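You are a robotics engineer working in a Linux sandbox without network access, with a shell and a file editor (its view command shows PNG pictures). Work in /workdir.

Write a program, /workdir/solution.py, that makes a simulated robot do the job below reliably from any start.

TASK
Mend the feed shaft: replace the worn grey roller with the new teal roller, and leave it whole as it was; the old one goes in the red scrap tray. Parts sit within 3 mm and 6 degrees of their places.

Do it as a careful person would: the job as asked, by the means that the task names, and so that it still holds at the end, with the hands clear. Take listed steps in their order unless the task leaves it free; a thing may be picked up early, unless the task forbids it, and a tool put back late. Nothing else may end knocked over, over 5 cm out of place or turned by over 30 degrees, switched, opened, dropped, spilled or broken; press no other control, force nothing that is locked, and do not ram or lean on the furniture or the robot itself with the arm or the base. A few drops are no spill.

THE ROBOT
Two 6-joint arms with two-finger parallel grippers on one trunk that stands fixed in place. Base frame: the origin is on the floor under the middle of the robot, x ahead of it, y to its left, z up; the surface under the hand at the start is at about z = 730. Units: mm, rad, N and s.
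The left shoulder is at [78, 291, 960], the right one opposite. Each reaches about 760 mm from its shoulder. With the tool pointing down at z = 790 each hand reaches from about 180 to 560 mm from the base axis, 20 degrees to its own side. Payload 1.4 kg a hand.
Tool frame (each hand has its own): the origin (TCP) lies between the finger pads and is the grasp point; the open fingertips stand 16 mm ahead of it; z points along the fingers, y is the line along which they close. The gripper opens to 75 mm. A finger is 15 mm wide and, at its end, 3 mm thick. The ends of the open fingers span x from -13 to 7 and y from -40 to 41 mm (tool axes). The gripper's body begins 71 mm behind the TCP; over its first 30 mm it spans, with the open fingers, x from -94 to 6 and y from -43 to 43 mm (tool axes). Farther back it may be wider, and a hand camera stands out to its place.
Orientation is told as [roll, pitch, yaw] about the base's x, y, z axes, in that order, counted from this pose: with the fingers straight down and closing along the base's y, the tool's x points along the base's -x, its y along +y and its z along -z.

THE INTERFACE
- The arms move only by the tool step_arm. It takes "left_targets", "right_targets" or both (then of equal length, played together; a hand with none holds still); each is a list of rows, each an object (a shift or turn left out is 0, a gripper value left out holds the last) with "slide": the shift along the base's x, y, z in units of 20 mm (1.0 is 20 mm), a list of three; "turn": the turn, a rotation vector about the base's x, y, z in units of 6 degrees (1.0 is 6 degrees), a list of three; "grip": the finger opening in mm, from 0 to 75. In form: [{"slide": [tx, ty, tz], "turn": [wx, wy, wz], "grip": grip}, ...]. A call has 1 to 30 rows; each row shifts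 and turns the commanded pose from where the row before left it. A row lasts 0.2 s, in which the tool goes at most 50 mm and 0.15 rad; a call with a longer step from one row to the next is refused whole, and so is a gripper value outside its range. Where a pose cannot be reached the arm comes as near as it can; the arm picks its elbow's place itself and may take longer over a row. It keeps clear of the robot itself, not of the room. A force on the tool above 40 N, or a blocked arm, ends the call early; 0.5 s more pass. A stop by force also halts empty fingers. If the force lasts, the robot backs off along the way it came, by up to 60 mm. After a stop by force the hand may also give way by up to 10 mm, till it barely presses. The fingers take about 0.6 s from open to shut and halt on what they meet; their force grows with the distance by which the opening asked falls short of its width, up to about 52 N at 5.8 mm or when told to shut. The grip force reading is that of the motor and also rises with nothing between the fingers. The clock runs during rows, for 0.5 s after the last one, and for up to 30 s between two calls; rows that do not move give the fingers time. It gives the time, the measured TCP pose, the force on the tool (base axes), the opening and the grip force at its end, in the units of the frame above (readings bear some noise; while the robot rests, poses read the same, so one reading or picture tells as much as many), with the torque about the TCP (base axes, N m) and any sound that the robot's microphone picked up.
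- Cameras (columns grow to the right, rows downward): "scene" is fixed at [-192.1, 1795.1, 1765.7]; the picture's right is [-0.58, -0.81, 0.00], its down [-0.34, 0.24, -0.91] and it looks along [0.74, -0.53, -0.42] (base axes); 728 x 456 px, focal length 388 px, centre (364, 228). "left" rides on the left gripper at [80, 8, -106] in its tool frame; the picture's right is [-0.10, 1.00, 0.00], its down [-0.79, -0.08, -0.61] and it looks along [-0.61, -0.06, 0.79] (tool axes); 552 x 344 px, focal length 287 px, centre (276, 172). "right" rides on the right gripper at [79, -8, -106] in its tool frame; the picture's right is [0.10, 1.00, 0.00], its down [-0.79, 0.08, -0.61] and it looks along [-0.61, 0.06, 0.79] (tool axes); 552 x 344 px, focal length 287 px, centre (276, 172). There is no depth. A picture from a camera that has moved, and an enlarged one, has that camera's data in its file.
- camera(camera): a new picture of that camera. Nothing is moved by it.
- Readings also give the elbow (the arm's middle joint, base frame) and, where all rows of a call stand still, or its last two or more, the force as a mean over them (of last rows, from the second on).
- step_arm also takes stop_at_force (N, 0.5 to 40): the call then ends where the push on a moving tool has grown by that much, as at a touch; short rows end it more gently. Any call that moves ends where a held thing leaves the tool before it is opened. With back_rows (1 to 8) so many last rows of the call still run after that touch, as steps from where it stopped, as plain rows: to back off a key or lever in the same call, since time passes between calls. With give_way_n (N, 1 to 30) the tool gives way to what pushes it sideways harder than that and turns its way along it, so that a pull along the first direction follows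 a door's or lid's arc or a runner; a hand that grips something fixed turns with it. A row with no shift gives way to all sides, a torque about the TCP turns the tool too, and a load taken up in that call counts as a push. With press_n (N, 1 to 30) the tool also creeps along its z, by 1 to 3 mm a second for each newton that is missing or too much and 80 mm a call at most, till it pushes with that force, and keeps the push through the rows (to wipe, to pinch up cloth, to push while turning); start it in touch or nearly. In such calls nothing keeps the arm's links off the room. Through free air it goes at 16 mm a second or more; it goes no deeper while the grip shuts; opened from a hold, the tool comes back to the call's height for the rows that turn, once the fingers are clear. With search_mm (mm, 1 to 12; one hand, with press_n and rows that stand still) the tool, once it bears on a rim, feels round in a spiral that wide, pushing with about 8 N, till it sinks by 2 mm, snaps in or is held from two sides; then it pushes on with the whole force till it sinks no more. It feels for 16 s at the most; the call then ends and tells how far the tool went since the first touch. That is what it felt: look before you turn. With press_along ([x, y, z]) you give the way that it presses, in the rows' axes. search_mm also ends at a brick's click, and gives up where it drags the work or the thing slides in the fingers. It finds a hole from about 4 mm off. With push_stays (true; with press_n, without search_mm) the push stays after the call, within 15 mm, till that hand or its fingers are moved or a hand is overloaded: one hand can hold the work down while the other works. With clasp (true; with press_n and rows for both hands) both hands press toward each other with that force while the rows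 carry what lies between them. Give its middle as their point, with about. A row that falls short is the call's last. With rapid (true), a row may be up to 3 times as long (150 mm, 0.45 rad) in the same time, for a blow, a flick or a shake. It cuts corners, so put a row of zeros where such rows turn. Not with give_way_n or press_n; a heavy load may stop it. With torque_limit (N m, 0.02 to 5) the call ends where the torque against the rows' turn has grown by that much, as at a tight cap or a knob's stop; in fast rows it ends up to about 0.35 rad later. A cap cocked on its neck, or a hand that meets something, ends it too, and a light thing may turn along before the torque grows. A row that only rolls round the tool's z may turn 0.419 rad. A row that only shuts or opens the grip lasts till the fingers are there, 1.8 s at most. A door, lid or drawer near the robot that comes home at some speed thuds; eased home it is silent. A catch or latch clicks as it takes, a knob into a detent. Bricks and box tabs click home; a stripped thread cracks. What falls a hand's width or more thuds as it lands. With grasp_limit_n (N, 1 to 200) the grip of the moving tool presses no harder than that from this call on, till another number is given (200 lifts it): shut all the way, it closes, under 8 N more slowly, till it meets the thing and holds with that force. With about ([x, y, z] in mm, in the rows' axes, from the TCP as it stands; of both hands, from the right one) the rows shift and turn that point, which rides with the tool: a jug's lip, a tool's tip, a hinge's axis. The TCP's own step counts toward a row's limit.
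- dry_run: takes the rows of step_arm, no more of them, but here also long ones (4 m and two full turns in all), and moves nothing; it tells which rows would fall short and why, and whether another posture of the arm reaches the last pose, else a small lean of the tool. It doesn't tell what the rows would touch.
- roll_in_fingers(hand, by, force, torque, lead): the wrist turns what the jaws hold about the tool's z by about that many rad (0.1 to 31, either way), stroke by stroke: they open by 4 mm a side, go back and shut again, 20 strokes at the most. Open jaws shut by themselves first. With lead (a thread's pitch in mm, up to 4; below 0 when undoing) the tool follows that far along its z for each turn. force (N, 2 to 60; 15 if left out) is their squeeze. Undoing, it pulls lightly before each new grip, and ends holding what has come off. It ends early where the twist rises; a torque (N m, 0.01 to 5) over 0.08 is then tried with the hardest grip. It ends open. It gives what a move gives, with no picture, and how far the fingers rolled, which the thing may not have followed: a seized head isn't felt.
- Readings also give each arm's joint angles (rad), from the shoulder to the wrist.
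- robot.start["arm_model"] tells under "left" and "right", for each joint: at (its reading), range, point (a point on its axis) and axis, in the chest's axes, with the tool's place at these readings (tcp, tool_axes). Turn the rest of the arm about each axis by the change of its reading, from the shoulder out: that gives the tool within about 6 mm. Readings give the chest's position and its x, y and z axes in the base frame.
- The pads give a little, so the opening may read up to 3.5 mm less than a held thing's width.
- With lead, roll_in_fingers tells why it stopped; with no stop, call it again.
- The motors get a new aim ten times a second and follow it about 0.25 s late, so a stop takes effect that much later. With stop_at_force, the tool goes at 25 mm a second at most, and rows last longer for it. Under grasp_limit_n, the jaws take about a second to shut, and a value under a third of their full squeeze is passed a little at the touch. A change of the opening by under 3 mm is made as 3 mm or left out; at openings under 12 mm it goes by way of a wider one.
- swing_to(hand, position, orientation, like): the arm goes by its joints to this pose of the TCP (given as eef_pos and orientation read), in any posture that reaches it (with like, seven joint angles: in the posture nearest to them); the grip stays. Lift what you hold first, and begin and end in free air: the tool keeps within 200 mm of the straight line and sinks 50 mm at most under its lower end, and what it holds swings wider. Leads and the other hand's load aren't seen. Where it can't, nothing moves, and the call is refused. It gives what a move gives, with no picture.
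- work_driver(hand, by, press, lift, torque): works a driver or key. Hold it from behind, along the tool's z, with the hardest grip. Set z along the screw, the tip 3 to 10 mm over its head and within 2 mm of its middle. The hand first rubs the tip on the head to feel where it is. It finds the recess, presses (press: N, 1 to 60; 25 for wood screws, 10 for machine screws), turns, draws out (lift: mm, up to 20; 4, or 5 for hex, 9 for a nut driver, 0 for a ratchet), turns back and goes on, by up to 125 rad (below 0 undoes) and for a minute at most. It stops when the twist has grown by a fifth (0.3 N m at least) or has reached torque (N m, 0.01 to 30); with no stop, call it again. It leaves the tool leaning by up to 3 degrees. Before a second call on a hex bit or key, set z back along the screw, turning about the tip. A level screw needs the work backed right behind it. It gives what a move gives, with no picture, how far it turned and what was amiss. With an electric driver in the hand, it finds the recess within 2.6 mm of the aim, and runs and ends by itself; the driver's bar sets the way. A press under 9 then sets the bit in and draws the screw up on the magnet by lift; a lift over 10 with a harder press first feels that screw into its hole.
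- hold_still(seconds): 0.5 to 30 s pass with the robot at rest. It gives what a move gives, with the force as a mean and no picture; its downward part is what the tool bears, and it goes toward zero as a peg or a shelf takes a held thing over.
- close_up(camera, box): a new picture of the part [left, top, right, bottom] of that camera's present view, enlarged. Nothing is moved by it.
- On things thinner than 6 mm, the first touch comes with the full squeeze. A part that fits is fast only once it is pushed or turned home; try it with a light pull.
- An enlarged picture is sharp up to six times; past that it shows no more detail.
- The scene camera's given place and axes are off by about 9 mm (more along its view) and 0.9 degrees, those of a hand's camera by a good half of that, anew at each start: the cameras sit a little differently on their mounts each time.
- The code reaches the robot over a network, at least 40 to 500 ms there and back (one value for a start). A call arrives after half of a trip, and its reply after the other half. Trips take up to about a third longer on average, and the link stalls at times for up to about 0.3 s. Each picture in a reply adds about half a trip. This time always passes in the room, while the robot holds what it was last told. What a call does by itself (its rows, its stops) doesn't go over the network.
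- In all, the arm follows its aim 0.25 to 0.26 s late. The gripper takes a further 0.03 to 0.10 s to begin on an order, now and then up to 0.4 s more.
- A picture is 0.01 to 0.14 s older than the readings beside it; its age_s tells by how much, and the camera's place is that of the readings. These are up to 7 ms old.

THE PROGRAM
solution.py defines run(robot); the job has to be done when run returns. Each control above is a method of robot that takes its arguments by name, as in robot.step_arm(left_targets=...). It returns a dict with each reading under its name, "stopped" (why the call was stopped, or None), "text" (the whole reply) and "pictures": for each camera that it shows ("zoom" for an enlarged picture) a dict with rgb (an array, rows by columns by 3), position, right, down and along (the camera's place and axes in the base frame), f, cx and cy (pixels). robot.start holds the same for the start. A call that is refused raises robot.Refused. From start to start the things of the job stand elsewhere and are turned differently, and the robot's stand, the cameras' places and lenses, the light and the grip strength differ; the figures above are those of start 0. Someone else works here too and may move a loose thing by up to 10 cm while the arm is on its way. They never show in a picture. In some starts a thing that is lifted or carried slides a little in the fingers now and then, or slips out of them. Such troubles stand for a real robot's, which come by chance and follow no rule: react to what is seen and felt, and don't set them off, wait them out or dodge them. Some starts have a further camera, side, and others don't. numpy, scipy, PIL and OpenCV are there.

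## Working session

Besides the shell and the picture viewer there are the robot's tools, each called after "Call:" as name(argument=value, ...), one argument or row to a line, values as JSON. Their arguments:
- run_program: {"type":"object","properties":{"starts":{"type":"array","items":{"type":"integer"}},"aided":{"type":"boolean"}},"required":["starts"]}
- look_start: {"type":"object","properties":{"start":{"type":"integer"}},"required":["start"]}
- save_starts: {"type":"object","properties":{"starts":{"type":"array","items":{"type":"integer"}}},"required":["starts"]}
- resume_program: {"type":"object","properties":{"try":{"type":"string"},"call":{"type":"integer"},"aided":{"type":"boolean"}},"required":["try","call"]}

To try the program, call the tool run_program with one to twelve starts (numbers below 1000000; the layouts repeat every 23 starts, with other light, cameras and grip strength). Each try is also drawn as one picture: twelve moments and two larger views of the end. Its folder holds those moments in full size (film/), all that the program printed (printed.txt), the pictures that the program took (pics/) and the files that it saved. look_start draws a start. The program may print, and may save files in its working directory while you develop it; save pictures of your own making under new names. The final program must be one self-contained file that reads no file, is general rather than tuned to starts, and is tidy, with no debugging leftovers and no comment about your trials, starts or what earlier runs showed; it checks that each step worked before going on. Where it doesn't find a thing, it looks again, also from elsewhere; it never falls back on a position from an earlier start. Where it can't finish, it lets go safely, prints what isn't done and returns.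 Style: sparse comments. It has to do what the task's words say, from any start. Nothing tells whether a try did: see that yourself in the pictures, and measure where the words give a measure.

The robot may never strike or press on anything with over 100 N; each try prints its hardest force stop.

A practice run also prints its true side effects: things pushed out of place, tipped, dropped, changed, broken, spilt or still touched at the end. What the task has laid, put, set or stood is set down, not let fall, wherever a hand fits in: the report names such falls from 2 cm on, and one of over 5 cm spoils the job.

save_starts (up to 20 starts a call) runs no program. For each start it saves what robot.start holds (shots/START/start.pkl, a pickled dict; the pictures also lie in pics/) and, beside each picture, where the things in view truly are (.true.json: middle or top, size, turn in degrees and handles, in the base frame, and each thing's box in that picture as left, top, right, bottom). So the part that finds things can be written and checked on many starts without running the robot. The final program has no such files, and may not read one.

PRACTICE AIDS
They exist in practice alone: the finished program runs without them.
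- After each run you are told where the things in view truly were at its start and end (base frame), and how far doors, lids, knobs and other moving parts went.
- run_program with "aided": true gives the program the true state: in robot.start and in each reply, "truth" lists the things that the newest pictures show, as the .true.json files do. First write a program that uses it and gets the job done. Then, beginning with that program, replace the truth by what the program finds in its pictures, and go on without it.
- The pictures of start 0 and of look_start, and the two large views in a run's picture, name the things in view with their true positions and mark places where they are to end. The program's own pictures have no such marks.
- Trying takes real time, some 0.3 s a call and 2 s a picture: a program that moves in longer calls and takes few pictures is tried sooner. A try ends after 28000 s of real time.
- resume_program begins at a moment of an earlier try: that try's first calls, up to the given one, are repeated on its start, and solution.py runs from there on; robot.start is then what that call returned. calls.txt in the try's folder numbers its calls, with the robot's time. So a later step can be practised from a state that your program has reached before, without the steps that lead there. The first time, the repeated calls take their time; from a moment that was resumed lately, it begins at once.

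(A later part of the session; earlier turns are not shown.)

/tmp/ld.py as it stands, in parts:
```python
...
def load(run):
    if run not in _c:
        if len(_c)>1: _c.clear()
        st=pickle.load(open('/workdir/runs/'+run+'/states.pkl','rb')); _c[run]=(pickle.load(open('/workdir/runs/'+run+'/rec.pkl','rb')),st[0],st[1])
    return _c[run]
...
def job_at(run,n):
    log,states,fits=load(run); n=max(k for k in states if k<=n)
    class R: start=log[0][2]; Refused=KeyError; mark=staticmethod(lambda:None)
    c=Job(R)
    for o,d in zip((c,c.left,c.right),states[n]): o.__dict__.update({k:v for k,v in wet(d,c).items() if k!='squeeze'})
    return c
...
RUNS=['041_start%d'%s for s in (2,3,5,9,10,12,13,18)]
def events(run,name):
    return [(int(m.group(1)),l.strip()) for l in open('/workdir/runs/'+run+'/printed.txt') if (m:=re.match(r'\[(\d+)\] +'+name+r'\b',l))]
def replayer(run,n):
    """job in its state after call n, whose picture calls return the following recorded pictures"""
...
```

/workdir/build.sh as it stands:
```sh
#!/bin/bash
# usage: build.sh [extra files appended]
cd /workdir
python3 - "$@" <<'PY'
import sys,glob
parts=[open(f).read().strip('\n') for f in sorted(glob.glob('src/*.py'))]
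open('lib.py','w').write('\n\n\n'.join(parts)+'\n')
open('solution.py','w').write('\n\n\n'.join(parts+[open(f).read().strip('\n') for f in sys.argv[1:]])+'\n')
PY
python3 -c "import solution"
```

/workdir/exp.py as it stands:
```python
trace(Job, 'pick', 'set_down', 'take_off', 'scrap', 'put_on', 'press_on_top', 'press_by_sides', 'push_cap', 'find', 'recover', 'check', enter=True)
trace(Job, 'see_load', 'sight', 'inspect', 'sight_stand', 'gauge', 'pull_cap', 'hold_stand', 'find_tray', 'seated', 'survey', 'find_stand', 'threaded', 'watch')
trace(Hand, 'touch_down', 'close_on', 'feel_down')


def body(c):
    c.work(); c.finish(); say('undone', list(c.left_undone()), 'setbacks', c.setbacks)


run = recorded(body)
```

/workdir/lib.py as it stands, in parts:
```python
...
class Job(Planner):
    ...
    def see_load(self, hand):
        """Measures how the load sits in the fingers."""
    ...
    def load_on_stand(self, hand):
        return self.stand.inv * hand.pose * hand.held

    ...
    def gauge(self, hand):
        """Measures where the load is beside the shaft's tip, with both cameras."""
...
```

```bash
cd /workdir; cat /tmp/tg.py; cat /tmp/ld.py; sed -n 290,340p src/c_sight.py; cat /tmp/fk.sh; nproc
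```

```text
exec(open('/tmp/ld.py').read())
ims=[]; D={}
for run in RUNS:
    log=load(run)[0]
    for n,l in events(run,'gauge'):
        if run[9:]=='9' and n>450: continue
        k=2 if log[n-1][0]=='close_up' and log[n-1][1]['camera']!=log[n][1]['camera'] else 1
        c=replayer(run,n-k); h=c.left if c.left.load else c.right; part=h.load
        try: c.gauge(h)
        except Trouble: print('trouble',run,n); continue
        new=c.load_on_stand(h); old=job_at(run,n); old=old.load_on_stand(getattr(old,h.side))
        vs,shape,r=last_fit(); v0,_,one=last_fit(-2); P=h.pose*h.held; ray=unit(P.p-v0[0][1].p)
        v=View(rp.picture(G,log,vs[-1][0]),vs[-1][1],vs[-1][2]); depth=(P.p-one.pose.p)[:2]@ray[:2]/(ray[:2]@ray[:2])
        D.setdefault(part.name,[]).append((run[9:],round(depth,1),round(2*(r.pose.p-P.p)[2],1)))
        if norm((new.p-old.p)[:2])>1.5 and part is not CAP or r.quality<0.5 or one.quality<0.5:
            print(run[4:],n,part.name[:6],old.p.round(1),new.p.round(1),'q %.2f q1 %.2f n%d'%(one.quality,r.quality,r.count))
            ims.append(np.vstack([label(overlay(v,shape,r.pose)[200:],'%s %d'%(run[9:],n),.35),label(overlay(View(rp.picture(G,log,v0[0][0]),v0[0][1],v0[0][2]),shape,one.pose)[150:],'',.35)]))
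for k,x in D.items(): print(k,' '.join('%s:%s/%s'%a for a in x))
sheet([cv2.resize(i,None,fx=1.3,fy=1.3) for i in ims],'/workdir/v/a.png',7)
import sys,pickle,numpy as np,cv2
sys.path.insert(0,'/workdir'); import rp
G=rp.namespace(); globals().update({k:v for k,v in G.items() if not k.startswith('__')})
fit=G['_fit']
_c={}
def load(run):
    if run not in _c:
        if len(_c)>1: _c.clear()
        st=pickle.load(open('/workdir/runs/'+run+'/states.pkl','rb')); _c[run]=(pickle.load(open('/workdir/runs/'+run+'/rec.pkl','rb')),st[0],st[1])
    return _c[run]
def views_at(run,call,k=0):
    log,states,fits=load(run); n,vs,shape,pose,q,share=[f for f in fits if f[0]==call][k]
    return [View(rp.picture(G,log,c),wet(cam),list(b)) for c,cam,b in vs],wet(shape),wet(pose)
def job_at(run,n):
    log,states,fits=load(run); n=max(k for k in states if k<=n)
    class R: start=log[0][2]; Refused=KeyError; mark=staticmethod(lambda:None)
    c=Job(R)
    for o,d in zip((c,c.left,c.right),states[n]): o.__dict__.update({k:v for k,v in wet(d,c).items() if k!='squeeze'})
    return c
def view_of(run,call):
    log=load(run)[0]; c=job_at(run,call); h=getattr(c,log[call][1]['camera'])
    return h.view(h.framed(rp.picture(G,log,call)))
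import re
RUNS=['041_start%d'%s for s in (2,3,5,9,10,12,13,18)]
def events(run,name):
    return [(int(m.group(1)),l.strip()) for l in open('/workdir/runs/'+run+'/printed.txt') if (m:=re.match(r'\[(\d+)\] +'+name+r'\b',l))]
def replayer(run,n):
    """job in its state after call n, whose picture calls return the following recorded pictures"""
    log=load(run)[0]; c=job_at(run,n); pos=[n]
    def nxt(**k):
        pos[0]+=1
        while log[pos[0]][0]=='step_arm': pos[0]+=1
        return {'pictures':{list(log[pos[0]][2]['pictures'])[0]:rp.picture(G,log,pos[0])}}
    class R: camera=close_up=staticmethod(nxt); mark=staticmethod(lambda:None)
    for h in c.hands:
        h.robot=R; h.note([r for nm,k,r in log[:n+1] if nm=='step_arm'][-1])
    R.job=c; G['FITS'].clear(); G['QUIET'][0]=True
    return c
def label(im,t,x=1):
    m=int(im.shape[1]*(1-x)/2); im=im[:,m:im.shape[1]-m].copy(); cv2.putText(im,t,(3,14),0,.5,(0,255,255)); return im
def last_fit(k=-1):
    n,vs,shape,r=G['FITS'][k]; return vs,shape,r
        order = np.argsort(np.abs(miss - (centres - centre) @ slope.T).mean(1))
        centre = centres[order[0]]
    chosen = []
    for index in order[:400]:
        if all(np.trace(axes[index].T @ axes[other]) < 2.85 for other in chosen):
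            chosen.append(index)
    return [Pose(centres[index], axes[index]) * Pose(-part.middle) for index in chosen[:count]]


def agree(views, part, poses, lean):
    """Fits one pose to several views, each of which has placed the part a little differently."""
    middles = np.array([fit([view], part.solids, pose, (6, 3, 0.02, 0.1)).pose(part.middle)
                        for view, pose in zip(views, poses)])
    rays = unit(middles - [view.camera.p for view in views])
    across = np.eye(3) - rays[:, :, None] * rays[:, None]
    middle = np.linalg.solve(across.sum(0) + 0.01 * np.eye(3),
                             np.einsum("nij,nj->i", across, middles) + 0.01 * middles.mean(0))
    misses = np.einsum("nij,nj->ni", across, middle - middles)
    views = [view.shifted(miss) for view, miss in zip(views, misses)]
    found = fit(views, part.solids, Pose(middle, poses[0].R) * Pose(-part.middle), (3, 3, lean, 0.15))
    shares = [colour_share(view, part.solids, found.pose)[0] for view in views]
    return found if norm(misses).max() < 5 and np.mean(shares) > 0.45 else None


def cross_check(eye, side_view, part, pose):
    """Corrects how far a part is from the eye that saw it by the bearing that a second camera has on it."""
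    ray = unit(pose(part.middle) - eye)
    shifts = grid((12, 0.5), (4, 0.5)) @ [ray, UP]
    best = pose + shifts[np.argmax(match(side_view, part.solids, pose, shifts) - (norm(shifts) / 40) ** 2)]
    seen = fit([side_view], part.solids, best, (0.5, 0.5, 0.001, 0.001), (3, 2.5)).pose.p
    across = np.cross(seen - side_view.camera.p, UP)
    pose += ray * ((seen - pose.p) @ across) / (ray @ across)
    return pose + UP * (seen - pose.p) / 2


def recognise(views, part, point):
    """The pose of a part that lies near a point in any way, or None."""
    guesses = []
    for axes in part.rests():
        poses = [hunt(view, part.solids, Pose(point, axes) * Pose(-part.middle), 20) for view in views]
        guesses.append((sum(match(view, part.solids, pose)[0] for view, pose in zip(views, poses)), poses))
    fits = [(agree(views, part, poses, 0.003), 0.25) for _, poses in sorted(guesses, key=lambda g: -g[0])[:8]]
    if part.colour != "grey":
        for pose in poses_by_silhouette(views, part, point):
            found = agree(views, part, [hunt(view, part.solids, pose, 3) for view in views], 0.15)
            fits.append((found, 0.33 if found and 0.19 < abs(found.pose.axis[2]) < 0.98 else 0.45))
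    fits = [(found.count * (found.quality - doubt), found.pose) for found, doubt in fits if found and found.quality > 0.42]
    return max(fits, key=lambda item: item[0])[1] if fits else None


def best_turn(views, solids, poses):
#!/bin/bash
# fk.sh A B opts : two ranges in parallel
cd /workdir; export OMP_NUM_THREADS=1 OPENBLAS_NUM_THREADS=1; a=$1; b=$2; shift; shift
python3 fake.py $a "$@" > /tmp/f1.txt 2>&1 & python3 fake.py $b "$@" > /tmp/f2.txt 2>&1; wait; cat /tmp/f1.txt /tmp/f2.txt
2
```

```bash
cd /workdir; cat fake.py
```

```text
"""fake.py layouts... [drop=PART] [seed=N] [v]: kinematic stand-in with perfect sight, to check the planning."""
import sys,pickle,time
exec(open('/workdir/lib.py').read())
np.set_printoptions(precision=1,suppress=True,linewidth=200)
START=pickle.load(open('/workdir/shots/0/start.pkl','rb'))
LAY={0:(500,103,-129,428,-133,-110,490,319,-73,407,-167,-85,0),1:(480,20,-81,491,-262,-4,521,194,-125,546,-271,-97,0),2:(419,-61,-51,602,-52,120,302,103,-43,614,-139,-32,43),
3:(466,-89,-143,435,-288,-26,541,163,-92,465,-308,-84,0),4:(465,207,-98,440,-126,-48,491,363,-97,459,-33,-91,0),5:(464,80,-99,591,-199,153,513,288,-78,490,-129,-80,0),
6:(513,86,-44,388,-211,-142,440,284,-126,426,-188,-72,0),7:(526,65,-85,446,-215,74,453,281,-117,457,-127,-93,0),8:(479,37,-136,434,-271,71,546,205,-114,505,-227,-105,0),
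9:(442,64,-77,645,-122,156,304,193,-33,610,-150,-45,45),10:(547,94,-133,529,-225,-28,498,243,-87,509,-136,-82,0),11:(464,1,-98,399,-255,-8,396,152,-112,383,-231,-76,7),
12:(472,-76,-124,545,-277,-154,465,127,-94,447,-287,-63,0),13:(440,51,-12,624,-154,-153,285,161,-50,601,-194,-48,44),14:(473,148,-91,398,-24,161,422,336,-95,380,-96,-73,-5),
15:(470,191,-55,450,-90,39,521,351,-72,502,-15,-82,0),16:(472,-8,-82,430,-259,179,457,166,-78,508,-277,-78,0),17:(478,63,-108,393,-240,-47,479,259,-87,408,-147,-96,10),
18:(434,35,-86,400,-174,-173,613,128,-145,336,-149,-148,-40),19:(478,106,-153,494,-103,-151,579,323,-67,533,-147,-102,0)}
def layout(n):
    if n in LAY: return LAY[n]
    g=np.random.default_rng(n); th=g.choice([0,0,0,43,-43])+g.uniform(-7,7); F=upright([0,0,0],rad(th))
    s=np.array([g.uniform(460,550),g.uniform(-90,210),0]) if abs(th)<20 else np.array([g.uniform(415,450),g.uniform(-70,70),0])
    t=s+F([g.uniform(-80,80),g.uniform(150,250),0]); b=s+F([g.uniform(-90,60),-g.uniform(190,280),0]); r=b+F([g.uniform(-60,60),g.uniform(-80,80),0])
    return (*s[:2],th-90+g.uniform(-60,50),*r[:2],g.uniform(-180,180),*t[:2],th-90+g.uniform(-30,30),*b[:2],th-90,th)
class Refused(Exception): pass
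class World:
    Refused=Refused
    def __init__(s,n,opt):
        L=layout(n); s.start=START; s.opt=opt; s.g=np.random.default_rng(n+100*int(opt.get('seed',0))); s.notes=[]; s.calls=0; s.t=0; s.picks=0
        s.stand=upright([L[0],L[1],TABLE],rad(L[2]-90)); s.tray=upright([L[6],L[7],TABLE],rad(L[8])); s.board=upright([L[9],L[10],TABLE],rad(L[11])); s.frame=upright(s.stand.p,rad(L[12]))
        s.at={p:s.stand*Pose(UP*p.seat) for p in [WORN]+MENDED[1:]}; s.at[NEW]=upright([L[3],L[4],TABLE+9],rad(L[5]-90))
        if n in (5,12): s.at[NEW]=NEW.resting(np.r_[L[3:5],TABLE],spin(np.cross(UP,unit(np.r_[L[3:5],TABLE]-s.board.p))*rad(30 if n==5 else 42))@s.at[NEW].R)
        s.h={}; s.leaf=96 if n in (11,14) or n>20 and n%4==0 else 160; s.edge=-105 if abs(L[12])>20 else -160
    def note(s,*a):
        m=' '.join(map(str,a))+' @'+s.where()
        if m not in s.notes: s.notes.append(m)
        if 'v' in s.opt: print('   !',m)
    def where(s):
        f=sys._getframe(); o=[]
        while f:
            if f.f_code.co_name in 'pick lower take_off put_on press_on_top push_cap face hold_stand free_stand withdraw retreat'.split(): o.append(f.f_code.co_name)
            f=f.f_back
        return '<'.join(o)
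    def solid(s,P):
        f=s.frame.inv(P); t=s.tray.inv(P); b=s.board.inv(P); a=norm((P-s.stand.p)[:,:2]); z=f[:,2]
        m=np.abs(t[:,:2]).max(1)
        return dict(leaflet=(abs(f[:,1])<210)&(f[:,0]>s.leaf+z*.5)&(f[:,0]<290)&(z<266),table=z<-3,tray=(m<61)&(m>55)&(z<32),
                    board=(abs(b[:,0])<100)&(abs(b[:,1])<80)&(z<6),stand=(a<44)&(z<12)|(a<4)&(z<116))
    def floor(s,p): 
        return TABLE+(9 if (np.abs(s.board.inv(p)[:2])<[100,80]).all() else 4 if np.abs(s.tray.inv(p)[:2]).max()<58 else 0)
    def settle(s,part):
        p=s.at[part]; m=p(part.middle); f=np.r_[m[:2],s.floor(m)]
        if norm((p.p-s.stand.p)[:2])<6 and p.axis[2]>.98: s.at[part]=s.stand*Pose(UP*part.seat); return
        if p(part.corners)[:,2].min()-f[2]>10: s.note('dropped',part.name)
        if abs(p.axis[2])>np.cos(rad(27 if part is not GEAR else 60)): R=swing(p.axis*np.sign(p.axis[2]),UP)@p.R
        else: R=swing(p.axis,unit(p.axis*[1,1,0]))@p.R
        if part.flatted and abs(R[2,2])<.5: R=spin(R[:,2]*0)@max((spin(R[:,2]*a)@R for a in rad(np.arange(0,360,3))),key=lambda Q:Q[2,0]*np.sign(R[2,0]+.6))
        s.at[part]=part.resting(f,R)
    def step_arm(s,left_targets=None,right_targets=None,**o):
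        side='left' if left_targets else 'right'; H=getattr(s.job,side); S=s.h.setdefault(side,dict(pose=H.read,gap=75,load=None)); text='';stopped=None; s.calls+=1; s.t+=.7
        for k,row in enumerate(left_targets or right_targets):
            s.t+=.2; p=S['pose']
            if 'grip' in row:
                if row['grip']>0:
                    S['gap']=row['grip']
                    if S['load']: s.settle(S['load']); S['load']=None
                else:
                    S['gap']=0
                    for part,pl in s.at.items():
                        if norm(pl(part.middle)-p([0,0,10]))<19 and (part is H_wants[0]):
                            S.update(load=part,held=p.inv*pl,gap=np.ptp(pl(part.corners)@p.R[:,1])-1); s.picks+=1
            if 'slide' in row:
                new=Pose(p.p+20*np.array(row['slide']),spin(np.array(row['turn'])*rad(6))@p.R); q,miss=H.arm.inverse(new); w=new.p-210*new.axis
                if miss>1.5 or H.arm.meets_body(new,-12): s.note('short',side,'miss %.0f'%miss,w.round()); text='out of reach'; break
                if S['load'] and 'stop_at_force' in o and (new*S['held'])(S['load'].corners)[:,2].min()<s.floor(new.p)-.5: stopped='force'; break
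                S['pose']=p=new; S['q']=q; P=p(gripper_points(round(S['gap'])))
                if S['load']: P=np.vstack([P,(p*S['held'])(S['load'].corners)+3*UP])
                for name,hit in s.solid(P).items():
                    if hit.any() and 'stand' not in (name*(S['gap']==0 or bool(S['load']))): s.note('HIT',name,side)
                for part,pl in s.at.items():
                    l=pl.inv(P)
                    if part is not S['load'] and not any(T['load'] is part for T in s.h.values()) and ((norm(l[:,:2])<min(part.body.radius,part.body.flat)-1)&(l[:,2]>1)&(l[:,2]<part.body.high-1)).any() and 'press_on_top' not in s.where(): s.note('HIT',part.name,side)
                O=H.other; d=KDTree(O.read(gripper_points(round(O.gap)))).query(P)[0].min()
                if d<8 and 'take_off' not in s.where(): s.note('HIT other hand')
                A=lambda h,t:np.linspace(t.p-120*t.axis,t.p-250*t.axis,6)
                if norm(A(H,p)[:,None]-A(O,O.read)).min()<110: s.note('wrists near')
            if 'press_n' in o and S['load']: S['pose']=p-UP*min(80,(p*S['held']).p[2]-TABLE-S['load'].seat)
            if S['load']: s.at[S['load']]=S['pose']*S['held']
        if S['load'] and S['load'].name.startswith(s.opt.get('drop','#')) and s.at[S['load']].p[2]>TABLE+135 and (S['load'] is NEW or s.g.random()<.3):
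            part=S['load']; s.opt=dict(s.opt,drop='#'); S.update(load=None,gap=0)
            while True:
                f=s.frame([s.g.uniform(s.edge+20,70),s.g.uniform(-220,220),0])
                if norm(f-s.stand.p)>70 and all(norm((f-x.p)[:2])>45 for x in s.at.values()) and norm(f-s.tray.p)>100: break
            R=part.rests(); R=R[s.g.integers(len(R))] if s.g.random()<.7 else R[s.g.integers(2)]
            s.at[part]=part.resting(np.r_[f[:2],s.floor(f)],R); s.note('(slip)',part.name,s.at[part].p.round(),s.at[part].axis)
        r=dict(text=text,stopped=stopped)
        if s.opt.get('snap','push_cap') in s.where() and 'push_cap' in s.where(): r['heard']='snap'
        for h in s.job.hands:
            T=s.h.setdefault(h.side,dict(pose=h.read,gap=75,load=None)); q=np.zeros(7); q[JOINTS]=T.get('q',h.q)
            r.update({h.side+'_'+k:v for k,v in dict(eef_pos=T['pose'].p,orientation=Rotation.from_matrix(T['pose'].R@attitude(0,0).T).as_euler('xyz'),finger_gap=T['gap'],finger_force=0,ft_force=[0,0,0]).items()}); r[h.side+'_joint angles']=q
        return r
H_wants=[None]
_c=Hand.close_on
def close_on(h,part,*a): H_wants[0]=part; _c(h,part,*a); H_wants[0]=None
Hand.close_on=close_on
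_aim=Hand.aim; Hand.aim=lambda h,g,push=0:_aim(h,g+(np.array(push)[2]>10)*20*UP if np.ndim(push) else g)
def fake_shoot(h,point=None,span=None):
    h.robot.t+=.5; P=dict(START['pictures'][h.side]); r=Hand(h.robot,h.side,[]) if not hasattr(h,'cam') else None
    if r: r.other=h.other; h.cam=r.framed(P).camera
    return Shot(P,h.cam,h.read,h.q,h.gap,(h.other.read,h.other.q,h.other.gap))
Hand.shoot=fake_shoot
class Fake(Job):
    def survey(s):
        W=s.W; s.scan(); s.stand=W.stand; s.tray=W.tray.p+4*UP; m=s.table=TableMap.__new__(TableMap); m.centre=s.stand.p
        shape=[2*r//m.STEP+1 for r in m.REACH]; C=grid(*[(r,m.STEP) for r in m.REACH],(0,1))+s.stand.p+5*UP; so=W.solid(C); f=W.frame.inv(C)
        free=~so['leaflet']&~so['board']&(np.abs(W.tray.inv(C)[:,:2]).max(1)>68)&(f[:,0]>W.edge)&(C[:,0]>230)&(abs(f[:,1])<430)&(f[:,0]<np.where(abs(f[:,1])<260,W.leaf,250))
        m.room=m.STEP*inside(free.reshape(shape)); m.board=m.STEP*inside(so['board'].reshape(shape))
    def sight_stand(s,hand):
        v=hand.look()
        if hand.load: v=v.without((hand.pose*hand.held)(hand.load.corners))
        a=seen_edges(v,STAND,s.stand,2)[2]; b=seen_edges(v,assembly(s.stack),s.stand,2)[2]
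        if a<.35 or b<.45: s.W.note('stand poorly seen %.2f %.2f'%(a,b))
    def seated(s,view,part): return norm(s.W.at[part].p-s.seat(part).p)<4
    def see_load(s,hand): hand.seen=hand.held=s.W.h[hand.side]['held']
    def gauge(s,hand):
        if not s.watched: s.W.note('unwatched',hand.load.name)
        else:
            a=seen_edges(hand.other.look(),hand.load.solids,hand.pose*hand.held,2)[2]
            if a<.05: s.W.note('load poorly seen %.1f'%a,hand.load.name)
    def sight(s,hand,part):
        p=s.W.at[part]; a=seen_edges(hand.look(),part.solids,p,2)[2]
        if a<.5: s.W.note('part poorly seen %.1f'%a,part.name)
        if norm(p(part.middle)-s.places[part](part.middle))>20 or abs(p.axis@s.places[part].axis)<.95: s.lose(part,p(part.middle)); return False
        s.places[part]=Pose(p.p,s.places[part].R) if p.axis@s.places[part].axis>.99 else s.places[part]; return True
    def find(s,part):
        p=s.W.at[part]; n=0; point=p(part.middle)
        for hand in sorted(s.hands,key=lambda hand:norm(hand.shoulder-point)):
            for turn in (-30,30):
                if n<2 and s.face(hand,point,turn): n+=s.past_stand(hand.look()).shows(point[None])[0]
        if n<2: s.W.note('views',n,part.name); raise Trouble('not found')
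        s.places[part]=p*Pose(UP*part.length,spin([np.pi,0,0])) if part.reversible and p.axis[2]<-.5 else p; s.W.at[part]=s.places[part]
    def find_tray(s,hand):
        if not s.face(hand,s.tray,distance=380): raise Trouble('tray view')
        if hand.look().shows(s.W.tray(grid((60,60),(60,60),(0,1))+32*UP)).sum()<7: s.W.note('tray poorly seen')
    def find_stand(s):
        for turn in (25,-25):
            if not s.face(s.left,s.stand(70*UP),turn,290): s.W.note('no stand view')
    def set_down(s,hand,place):
        t=hand.carrying(place)
        if 'v' in s.W.opt and s.W.opt.get('drop','#')=='#': print('   down',place.p,place.axis,'pitch %.0f facing %.0f'%tuple(np.degrees([np.arcsin(-t.R[2,0]),facing(t)])))
        super().set_down(hand,place)
    def pick(s,hand,part,g):
        if 'v' in s.W.opt and s.W.opt.get('drop','#')=='#' and part not in s.stack: print('pick',hand.side,part.name,s.places[part].p,s.places[part].axis,'yaw %.0f pitch %.0f facing %.0f strain %.0f'%tuple(np.degrees([s.places[part].yaw,np.arcsin((s.places[part]*g.tool).R[2,0]*-1),facing(s.places[part]*g.tool),strain(hand,s.places[part]*g.tool)])))
        if not part.keyed and stands(s.places[part]): s.W.at[part]=Pose(s.W.at[part].p,s.places[part].R)
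        super().pick(hand,part,g)
        if s.W.picks>int(s.W.opt.get('max',18)): s.setbacks=99; raise Trouble('too many')
def one(n,opt):
    W=World(n,opt); j=W.job=Fake(W); j.W=W; t=time.time()
    global print
    P=print; print=lambda *a:W.notes.append(' '.join(map(str,a))) if a[0]=='Setback:' and 'v' not in opt else P(*a)
    try: j.work(); j.finish()
    finally: print=P
    from collections import Counter
    P(n,'UNDONE' if list(j.left_undone()) else 'ok','picks',W.picks,'calls',W.calls,'t %.0f cpu %.0f'%(W.t,time.time()-t),'; '.join(k+'*%d'%c*(c>1) for k,c in Counter(W.notes).items())[:600],flush=True)
if __name__=='__main__':
    opt=dict((a+'=').split('=')[:2] for a in sys.argv[1:] if not a[0].isdigit())
    for a in sys.argv[1:]:
        if a[0].isdigit():
            b=a.split('-')
            for n in range(int(b[0]),int(b[-1])+1): one(n,opt)
```

```bash
cd /workdir; cat > /tmp/tg2.py <<'E'
exec(open('/tmp/ld.py').read())
for run in RUNS:
    log=load(run)[0]; out=[]
    sl=[n for n,l in events(run,'see_load')]
    for n,l in events(run,'gauge'):
        if run[9:]=='9' and n>450: continue
        k=2 if log[n-1][0]=='close_up' and log[n-1][1]['camera']!=log[n][1]['camera'] else 1
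        m=max(x for x in sl if x<n)
        c=replayer(run,m-1); h=c.left if c.left.load else c.right; h.seen=h.held; c.see_load(h); seen=h.seen
        c=replayer(run,n-k); h=c.left if c.left.load else c.right; part=h.load; h.seen=seen
        try: c.gauge(h)
        except Trouble: print('trouble',run,n); continue
        new=c.load_on_stand(h); old=job_at(run,n); old=old.load_on_stand(getattr(old,h.side))
        out.append('%d %s %s%s'%(n,part.name[:3],(new.p-old.p).round(1),'' if k==2 else 'U'))
    print(run,'|'.join(out))
E
./build.sh devlib.py exp.py; time python3 /tmp/tg2.py
```

```text
041_start2 214 new [-0.1  0.4 -0.4]|218 new [1.8 0.6 0. ]|222 new [ 1.1  0.8 -0.1]|324 spa [-0.3 -1.5  0.9]|328 spa [ 0.1 -0.1 -0. ]|353 fee [ 0.1 -0.2  0.3]|357 fee [ 0.2  0.5 -0.2]|361 fee [ 0.1  0.2 -0.1]|386 gea [-0.3 -0.8 -0. ]|390 gea [-0.1  0.1  0.1]|394 gea [ 0.   0.4 -0.8]|419 cap [ 0.4  3.1 -1.6]|423 cap [-0.   0.1  0.1]|427 cap [ 0.2 -0.2  0.1]
041_start3 198 new [-0.1  0.1 -0. ]|202 new [-0.1  0.1  0.1]|265 spa [-0.1  0.  -0.2]|269 spa [-0.4  0.1 -0.4]|273 spa [1.1 2.6 0.1]|277 spa [ 0.   0.3 -0.2]|281 spa [ 0.3  0.6 -0.1]|304 fee [-0.7 -0.2 -0.3]|308 fee [ 0.   0.5 -0. ]|333 gea [-0.  -0.   0.6]|337 gea [ 2.  -0.6  1.1]|341 gea [ 0.  -0.   1.1]|345 gea [0.1 0.1 0.3]|370 cap [ 0.3  0.6 -0.2]|374 cap [ 0.3  0.6 -0.2]
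trouble 041_start5 325
041_start5 192 new [0.4 0.1 0.2]|196 new [ 0.3 -0.2 -0. ]|200 new [ 0.1 -0.2  0. ]|224 spa [ 0.2  0.1 -0.4]|228 spa [ 0.1  0.  -0.5]|251 fee [ 0.1  0.1 -0.4]|255 fee [-0.  -0.  -0.8]|280 gea [-0.2 -0.1  0. ]|284 gea [-0.1 -0.   0.1]|307 cap [-4.1  2.4 -2.9]|311 cap [-4.3  2.5 -2.9]|317 cap [-4.6  3.5 -2.2]|321 cap [-4.4  3.4 -2.2]|329 cap [-4.4  2.8 -1.9]|333 cap [-3.7  2.6 -1.7]|339 cap [ 0.6 -0.3 -1.5]|343 cap [ 3.3 -2.2  0.5]|347 cap [ 4.5 -2.6  0.6]|351 cap [ 5.  -3.2  0.7]|355 cap [ 6.1 -3.6  0.9]|474 cap [-4.3  0.7 -2.6]|478 cap [-4.3  0.7 -2.9]|484 cap [-0.6  0.1  0. ]|488 cap [-0.8 -0.2 -0.2]
041_start9 322 new [ 0.3 -0.2  1.1]|326 new [ 0.6 -0.5  0.2]|360 spa [ 0.9 -1.  -0.1]|364 spa [ 1.2 -1.3  0.3]|389 fee [ 0.2  0.1 -0.3]|393 fee [ 0.1  0.  -0.2]
041_start10 382 new [ 1.2 -0.1 -0.1]|386 new [ 1.   0.1 -0.1]|410 spa [1.  0.4 0.1]|414 spa [ 0.   0.1 -0.6]|439 fee [ 0.1 -0.2 -0.2]|443 fee [ 0.7  0.1 -0.4]|468 gea [ 0.1  0.2 -0.3]|472 gea [3.7 1.3 1.4]|476 gea [-0.1  0.1 -0.2]|480 gea [ 0.  -0.2 -0.4]|507 cap [0.  0.3 0.4]|511 cap [0.  0.2 0.3]
041_start12 211 new [-0.   0.1 -0. ]|215 new [ 0.1 -0.  -0.1]|239 spa [ 0.2 -0.1  0. ]|243 spa [ 0.1 -0.1 -0.2]|270 fee [ 0.2  0.1 -0. ]|274 fee [0.2 0.2 0. ]|297 gea [-0.1 -0.1  0.3]|301 gea [-0.  -0.3  0.2]|324 cap [-2.1  1.2 -1.5]|328 cap [-0.1 -0.   0. ]
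041_start13 193 new [-0.4 -0.7  0.4]|197 new [-0.2  0.2 -0.1]|236 spa [-0.1  0.  -0.4]|240 spa [-0.2  0.2 -0.2]|265 fee [0.2 0.  0.3]|269 fee [-0.2 -0.  -0. ]|292 gea [0.  0.  0.4]|296 gea [ 0.1 -0.1  0.3]|319 cap [-0.1 -0.3 -0.1]|323 cap [-0.  -0.1  0. ]|431 cap [ 0.1 -0.6 -0.3]|435 cap [-0.1  0.2 -0. ]|439 cap [ 0.  -0.4  0. ]|550 cap [-0.6  0.3 -0.1]|554 cap [-0.5  0.4 -0. ]
041_start18 178 new [-0.6  3.1  2.4]|182 new [-0.5  3.5  2.7]|188 new [-3.6  3.2  2.5]|192 new [-3.8  2.2  2.3]|196 new [-3.4  2.9  2.5]
real	0m39.827s
user	0m36.888s
sys	0m3.333s
```

```bash
cd /workdir; cp -r src /tmp/src_042; ./build.sh devlib.py exp.py; ls runs | tail -3
```

```text
041_start3
041_start5
041_start9
```

Call:
run_program(
  starts=[4,6,7,8,11,14,15,16,17,19,32,41],
)

```text
start 4: the program ran to its end; ended at 702 s after 355 calls; force stops 0; side effects: none; picture: runs/042_start4/film.png
truly, at the start (base frame, mm): feed shaft stand middle [465.0, 207.0, 792.0], turned -98.0 degrees; new teal roller middle [440.0, -126.0, 754.0], turned -48.0 degrees; shaft spacer middle [465.0, 207.0, 798.0], turned -98.0 degrees; feed roller middle [465.0, 207.0, 819.0], turned -98.0 degrees; drive gear middle [465.0, 207.0, 839.0], turned -98.0 degrees; retaining cap middle [465.0, 207.0, 854.0], turned -98.0 degrees; worn grey roller middle [468.0, 207.0, 775.0], turned -98.0 degrees; scrap top [491.0, 363.0, 734.0], turned -97.0 degrees; roller board middle [459.0, -33.0, 734.0], turned -91.0 degrees; red scrap tray middle [491.0, 363.0, 746.0], turned -97.0 degrees
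truly, at the end (base frame, mm): feed shaft stand middle [465.0, 207.0, 792.0], turned -98.0 degrees; bronze bush middle [465.0, 207.0, 755.0], turned -99.0 degrees; new teal roller middle [468.0, 206.0, 775.0], turned -99.0 degrees; shaft spacer middle [465.0, 208.0, 798.0], turned -97.0 degrees; feed roller middle [465.0, 208.0, 819.0], turned -97.0 degrees; drive gear middle [465.0, 208.0, 839.0], turned -97.0 degrees; retaining cap middle [465.0, 207.0, 854.0], turned -97.0 degrees; worn grey roller middle [489.0, 365.0, 749.0], turned -69.0 degrees; scrap top [492.0, 363.0, 734.0], turned -97.0 degrees; red scrap tray middle [492.0, 363.0, 746.0], turned -97.0 degrees; roller board middle [459.0, -33.0, 734.0], turned -91.0 degrees
[280]    gauge  <[  2.7   0.7 129.5] tilt [0.1 0.1] yaw 0> q [0.71 0.82 0.57] F [-1.  0.  1.] gap 32.0
[284]    gauge  <[ -0.5   1.1 127.2] tilt [0.  0.1] yaw 0> q [0.72 0.82 0.65] F [-4.  1.  0.] gap 32.0
  ! 285 the left tool went since the first touch: [-0.8, 0.3, -20.8] | stopped in row 3 (left hand): it sank and bears again, or is held from two sides 
[285]    feel_down  <[  0.2   0.9 102.4] tilt [-0.7  1.2] yaw 1> q [] F [-1.  0.  4.] gap 32.0
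[285]    threaded True  q [] F [-1.  0.  4.] gap 32.0
[288]    sight_stand   q [0.61] F [ 3. -2. -0.] gap 52.0
[288]    seated True  q [0.72]
[288] pick L cap G(yaw -190 pitch 30)
[292]    sight True <[424.7 124.5 733.6] tilt [-0.  0.] yaw 164> q [0.81] F [0. 0. 2.] gap 37.0
[296]    close_on   q [] F [-0. -1.  4.] gap 15.6
[298]    see_load  <[ 7.2 -1.3 19.8] tilt [-28.2   5. ] z-0.87 yaw 170> q [0.97 0.99] F [ 0. -0. -3.] gap 15.6
[298] put_on L
[302]    sight_stand   q [0.87] F [-1. -0.  0.] gap 75.0
[302]    watch True  q [0.87] F [-1. -0.  0.] gap 75.0
[304]    see_load  <[ 7.2 -1.3 19.8] tilt [-28.2   5. ] z-0.87 yaw 170> q [0.35 0.36 0.41] F [0. 0. 1.] gap 15.6
[307]    gauge  <[ -0.3   2.9 128.3] tilt [-0.1 -0.2] yaw -0> q [0.76 0.83 0.91] F [-1. -0.  1.] gap 15.6
[311]    gauge  <[  1.2   2.9 129.4] tilt [-0.1 -0.3] yaw 0> q [0.73 0.8  0.91] F [-1. -0.  2.] gap 15.6
[315]    gauge  <[ -0.6   0.5 127.8] tilt [-0.   0.1] yaw 0> q [0.7  0.81 0.91] F [ 0. -0.  2.] gap 15.6
  ! 316 the left tool went since the first touch: [-0.1, 0.2, -4.0] 
[316]    feel_down  <[ -0.5   1.6 118.3] tilt [0.1 0.5] yaw -0> q [] F [-2.  0.  7.] gap 15.6
[317]    see_load  <[ 7.  -1.5 20.3] tilt [-28.2   5. ] z-0.87 yaw 170> q [0.83 0.82] F [-2.  0.  7.] gap 15.6
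[319]    gauge  <[ -0.7   0.1 118.4] tilt [0.1 0.5] yaw -0> q [0.74 0.88 0.88] F [-2.  0.  7.] gap 15.6
[319]    threaded True  q [0.74 0.88 0.88] F [-2.  0.  7.] gap 15.6
[319] push_cap L <[457.4 211.6 867.8] tilt [27.1 -9. ] z-0.87 yaw -18> 24
  ! 321 heard: snap 
[325]    sight_stand   q [0.7] F [ 2. -1.  1.] gap 35.6
[325]    seated False  q [0.49]
Setback: the cap isn't on its seat
[325] recover
[335]    seated True  q [0.86]
[335]    find_stand  <[464.  210.  731.7] tilt [0.  0.4] yaw 171> [491.72 367.77 734.  ] 5 q [0.89 0.86 0.86]
[335] check
[340]    find_stand  <[463.6 210.3 731.6] tilt [0.  0.3] yaw 171> [491.72 367.77 734.  ] 5 q [0.87 0.89]
[342]    find_tray  [491.95 367.81 734.  ] q [] F [1. 0. 1.] gap 74.5
[355] undone [] setbacks 1
[355] cpu 46 MB 294

start 6: the program ran to its end; ended at 556 s after 338 calls; force stops 0; side effects: none; picture: runs/042_start6/film.png
truly, at the start (base frame, mm): feed shaft stand middle [513.0, 86.0, 792.0], turned -44.0 degrees; new teal roller middle [388.0, -211.0, 754.0], turned -142.0 degrees; shaft spacer middle [513.0, 86.0, 798.0], turned -44.0 degrees; feed roller middle [513.0, 86.0, 819.0], turned -44.0 degrees; drive gear middle [513.0, 86.0, 839.0], turned -44.0 degrees; retaining cap middle [513.0, 86.0, 854.0], turned -44.0 degrees; worn grey roller middle [515.0, 89.0, 775.0], turned -44.0 degrees; scrap top [440.0, 284.0, 734.0], turned -126.0 degrees; roller board middle [426.0, -188.0, 734.0], turned -72.0 degrees; red scrap tray middle [440.0, 284.0, 746.0], turned -126.0 degrees
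truly, at the end (base frame, mm): feed shaft stand middle [513.0, 88.0, 792.0], turned -42.0 degrees; bronze bush middle [513.0, 88.0, 755.0], turned -42.0 degrees; new teal roller middle [515.0, 91.0, 775.0], turned -41.0 degrees; shaft spacer middle [513.0, 88.0, 798.0], turned -34.0 degrees; feed roller middle [513.0, 88.0, 819.0], turned -34.0 degrees; drive gear middle [513.0, 88.0, 839.0], turned -45.0 degrees; retaining cap middle [513.0, 88.0, 854.0], turned -39.0 degrees; worn grey roller middle [442.0, 290.0, 749.0], turned -1.0 degrees; scrap top [442.0, 284.0, 734.0], turned -126.0 degrees; red scrap tray middle [442.0, 284.0, 746.0], turned -126.0 degrees; roller board middle [426.0, -188.0, 734.0], turned -72.0 degrees
 z-0.86 yaw 100> q [0.73 0.75] F [ 1.  0. -2.] gap 32.2
[259] put_on L
[263]    sight_stand   q [0.81] F [ 0. -0.  2.] gap 74.8
[263]    watch True  q [0.81] F [ 0. -0.  2.] gap 74.8
[265]    see_load  <[ 1.2 -6.3 19.4] tilt [-5.  28.4] z-0.86 yaw 100> q [0.76 0.76] F [-5.  2. -0.] gap 32.2
[268]    gauge  <[  0.1  -1.3 131. ] tilt [0.1 0. ] yaw 0> q [0.88 0.79 0.78] F [-0.  0.  1.] gap 32.2
[272]    gauge  <[ -0.1  -0.1 129.6] tilt [0.1 0. ] yaw 0> q [0.88 0.78 0.95] F [-0. -0.  1.] gap 32.2
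  ! 273 the left tool went since the first touch: [0.1, 0.0, -0.1] 
[273]    feel_down  <[ -0.    0.2 101.2] tilt [ 0.3 -0.5] yaw -1> q [] F [-5.  2.  4.] gap 32.2
[273]    threaded True  q [] F [-5.  2.  4.] gap 32.2
[276]    sight_stand   q [0.74] F [ 4. -1. -0.] gap 52.1
[276]    seated True  q [0.8]
[276] pick L cap G(yaw -260 pitch 30)
[280]    sight True <[424.9  41.6 731.7] tilt [-0.  0.] yaw -135> q [0.91] F [0. 1. 1.] gap 37.1
[284]    close_on   q [] F [0. 0. 2.] gap 15.7
[286]    see_load  <[ 1.3 -5.8 18.9] tilt [-5.2 28.3] z-0.86 yaw 100> q [1. 1.] F [-0.  0. -1.] gap 15.7
[286] put_on L
[290]    sight_stand   q [0.83] F [ 0. -1.  1.] gap 74.8
[290]    watch True  q [0.83] F [ 0. -1.  1.] gap 74.8
[292]    see_load  <[ 1.5 -5.8 18.9] tilt [-5.2 28.3] z-0.86 yaw 100> q [1. 1.] F [ 0. -0.  1.] gap 15.7
[295]    gauge  <[  2.3  -1.5 128.7] tilt [-0.1  0.1] yaw 0> q [0.82 0.8  0.9 ] F [ 1. -1.  1.] gap 15.7
[299]    gauge  <[  1.8   0.2 127.8] tilt [-0.1  0.1] yaw 0> q [0.82 0.8  0.9 ] F [ 1. -1.  1.] gap 15.7
[303]    gauge  <[ -0.    0.7 128. ] tilt [-0.  0.] yaw 0> q [0.85 0.8  0.93] F [-0. -1.  1.] gap 15.7
  ! 304 the left tool went since the first touch: [0.0, 0.0, -3.7] 
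[304]    feel_down  <[  0.1   0.4 117.5] tilt [0.5 0. ] yaw -0> q [] F [-6.  3.  4.] gap 15.7
[305]    see_load  <[ 1.1 -5.9 18.8] tilt [-5.2 28.3] z-0.86 yaw 100> q [0.91 0.85] F [-6.  3.  4.] gap 15.7
[307]    gauge  <[  0.2   0.3 117.3] tilt [0.5 0. ] yaw -0> q [0.81 0.82 0.63] F [-6.  3.  4.] gap 15.7
[307]    threaded True  q [0.81 0.82 0.63] F [-6.  3.  4.] gap 15.7
[307] push_cap L <[503.  104.5 866.6] tilt [ 24.7 -14.5] z-0.87 yaw -30> 24
  ! 313 heard: snap 
[317]    sight_stand   q [0.8] F [ 3. -1.  0.] gap 35.7
[317]    seated True  q [0.65]
[317] check
[323]    find_stand  <[506.7  99.4 729.7] tilt [0.3 0.5] yaw -131> [433.01 294.77 734.  ] 5 q [0.91 0.89]
[325]    find_tray  [433.61 296.76 734.  ] q [] F [ 0.  0. -0.] gap 35.7
[338] undone [] setbacks 0
[338] cpu 43 MB 317

start 7: the program ran to its end; ended at 581 s after 352 calls; force stops 0; side effects: none; picture: runs/042_start7/film.png
truly, at the start (base frame, mm): feed shaft stand middle [526.0, 65.0, 792.0], turned -85.0 degrees; new teal roller middle [446.0, -215.0, 754.0], turned 74.0 degrees; shaft spacer middle [526.0, 65.0, 798.0], turned -85.0 degrees; feed roller middle [526.0, 65.0, 819.0], turned -85.0 degrees; drive gear middle [526.0, 65.0, 839.0], turned -85.0 degrees; retaining cap middle [526.0, 65.0, 854.0], turned -85.0 degrees; worn grey roller middle [530.0, 65.0, 775.0], turned -85.0 degrees; scrap top [453.0, 281.0, 734.0], turned -117.0 degrees; red scrap tray middle [453.0, 281.0, 746.0], turned -117.0 degrees; roller board middle [457.0, -127.0, 734.0], turned -93.0 degrees
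truly, at the end (base frame, mm): feed shaft stand middle [527.0, 65.0, 792.0], turned -84.0 degrees; bronze bush middle [527.0, 65.0, 755.0], turned -83.0 degrees; new teal roller middle [531.0, 66.0, 775.0], turned -83.0 degrees; shaft spacer middle [527.0, 65.0, 798.0], turned -76.0 degrees; feed roller middle [527.0, 66.0, 819.0], turned -82.0 degrees; drive gear middle [527.0, 65.0, 839.0], turned -71.0 degrees; retaining cap middle [527.0, 65.0, 854.0], turned -80.0 degrees; worn grey roller middle [453.0, 285.0, 749.0], turned -70.0 degrees; scrap top [455.0, 280.0, 734.0], turned -117.0 degrees; red scrap tray middle [455.0, 280.0, 746.0], turned -117.0 degrees; roller board middle [456.0, -127.0, 734.0], turned -93.0 degrees
   q [0.74] F [0. 0. 2.] gap 74.8
[275]    watch True  q [0.74] F [0. 0. 2.] gap 74.8
[277]    see_load  <[ 6.3 -5.5 17.7] tilt [-22.   18.4] z-0.87 yaw 140> q [0.81 0.81] F [-1.  1.  1.] gap 31.8
[280]    gauge  <[  8.8  -5.6 133.5] tilt [0.1 0. ] yaw 0> q [0.92 0.75 0.21] F [-0. -0.  2.] gap 31.8
[284]    gauge  <[ -5.2   4.7 125.2] tilt [0.3 0. ] yaw 0> q [0.92 0.78 0.62] F [ 0. -0.  3.] gap 31.8
[288]    gauge  <[  0.7   0.7 125. ] tilt [-0.5  0.1] yaw -0> q [0.92 0.77 0.45] F [ 1. -2. -0.] gap 31.8
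  ! 289 the left tool went since the first touch: [0.0, 0.9, -20.8] | stopped in row 3 (left hand): it sank and bears again, or is held from two sides 
[289]    feel_down  <[  1.3   2.1 101.9] tilt [-0.4  0.6] yaw -0> q [] F [-1.  2.  3.] gap 31.8
[289]    threaded True  q [] F [-1.  2.  3.] gap 31.8
[292]    sight_stand   q [0.74] F [ 4. -1. -1.] gap 52.0
[292]    seated True  q [0.85]
[292] pick L cap G(yaw -220 pitch 30)
[296]    sight True <[433.7  85.8 732.4] tilt [-0. -0.] yaw -170> q [0.8] F [-0. -0.  2.] gap 36.8
[302]    close_on   q [] F [ 1. -1.  1.] gap 16.0
[304]    see_load  <[ 4.8 -4.  18.7] tilt [-22.   18.4] z-0.87 yaw 140> q [0.45 0.29 0.29] F [ 0.  1. -3.] gap 16.0
[304] put_on L
[308]    sight_stand   q [0.76] F [0. 2. 1.] gap 74.8
[308]    watch True  q [0.76] F [0. 2. 1.] gap 74.8
[310]    see_load  <[ 5.5 -4.6 17.7] tilt [-22.   18.4] z-0.87 yaw 140> q [0.98 0.96] F [-4.  2.  0.] gap 16.0
[313]    gauge  <[  0.1   1.  129.4] tilt [0.1 0.2] yaw 0> q [0.83 0.74 0.88] F [1. 0. 1.] gap 16.0
[317]    gauge  <[ -0.1   0.9 129.9] tilt [0.2 0.1] yaw 0> q [0.85 0.73 0.78] F [-0.  0.  2.] gap 16.0
  ! 318 the left tool went since the first touch: [0.3, 0.0, -3.6] 
[318]    feel_down  <[  0.9   2.8 117.8] tilt [0.1 0.6] yaw 1> q [] F [-5.  3.  6.] gap 16.0
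[319]    see_load  <[ 5.2 -5.  17.9] tilt [-22.   18.4] z-0.87 yaw 140> q [0.88 0.89] F [-5.  3.  6.] gap 16.0
[321]    gauge  <[  0.   -0.  117.5] tilt [0.1 0.7] yaw 1> q [0.87 0.75 0.65] F [-5.  3.  6.] gap 16.0
[321]    threaded True  q [0.87 0.75 0.65] F [-5.  3.  6.] gap 16.0
[321] push_cap L <[512.1  59.4 867.4] tilt [ 23.5 -16.6] z-0.87 yaw -35> 24
  ! 327 heard: snap 
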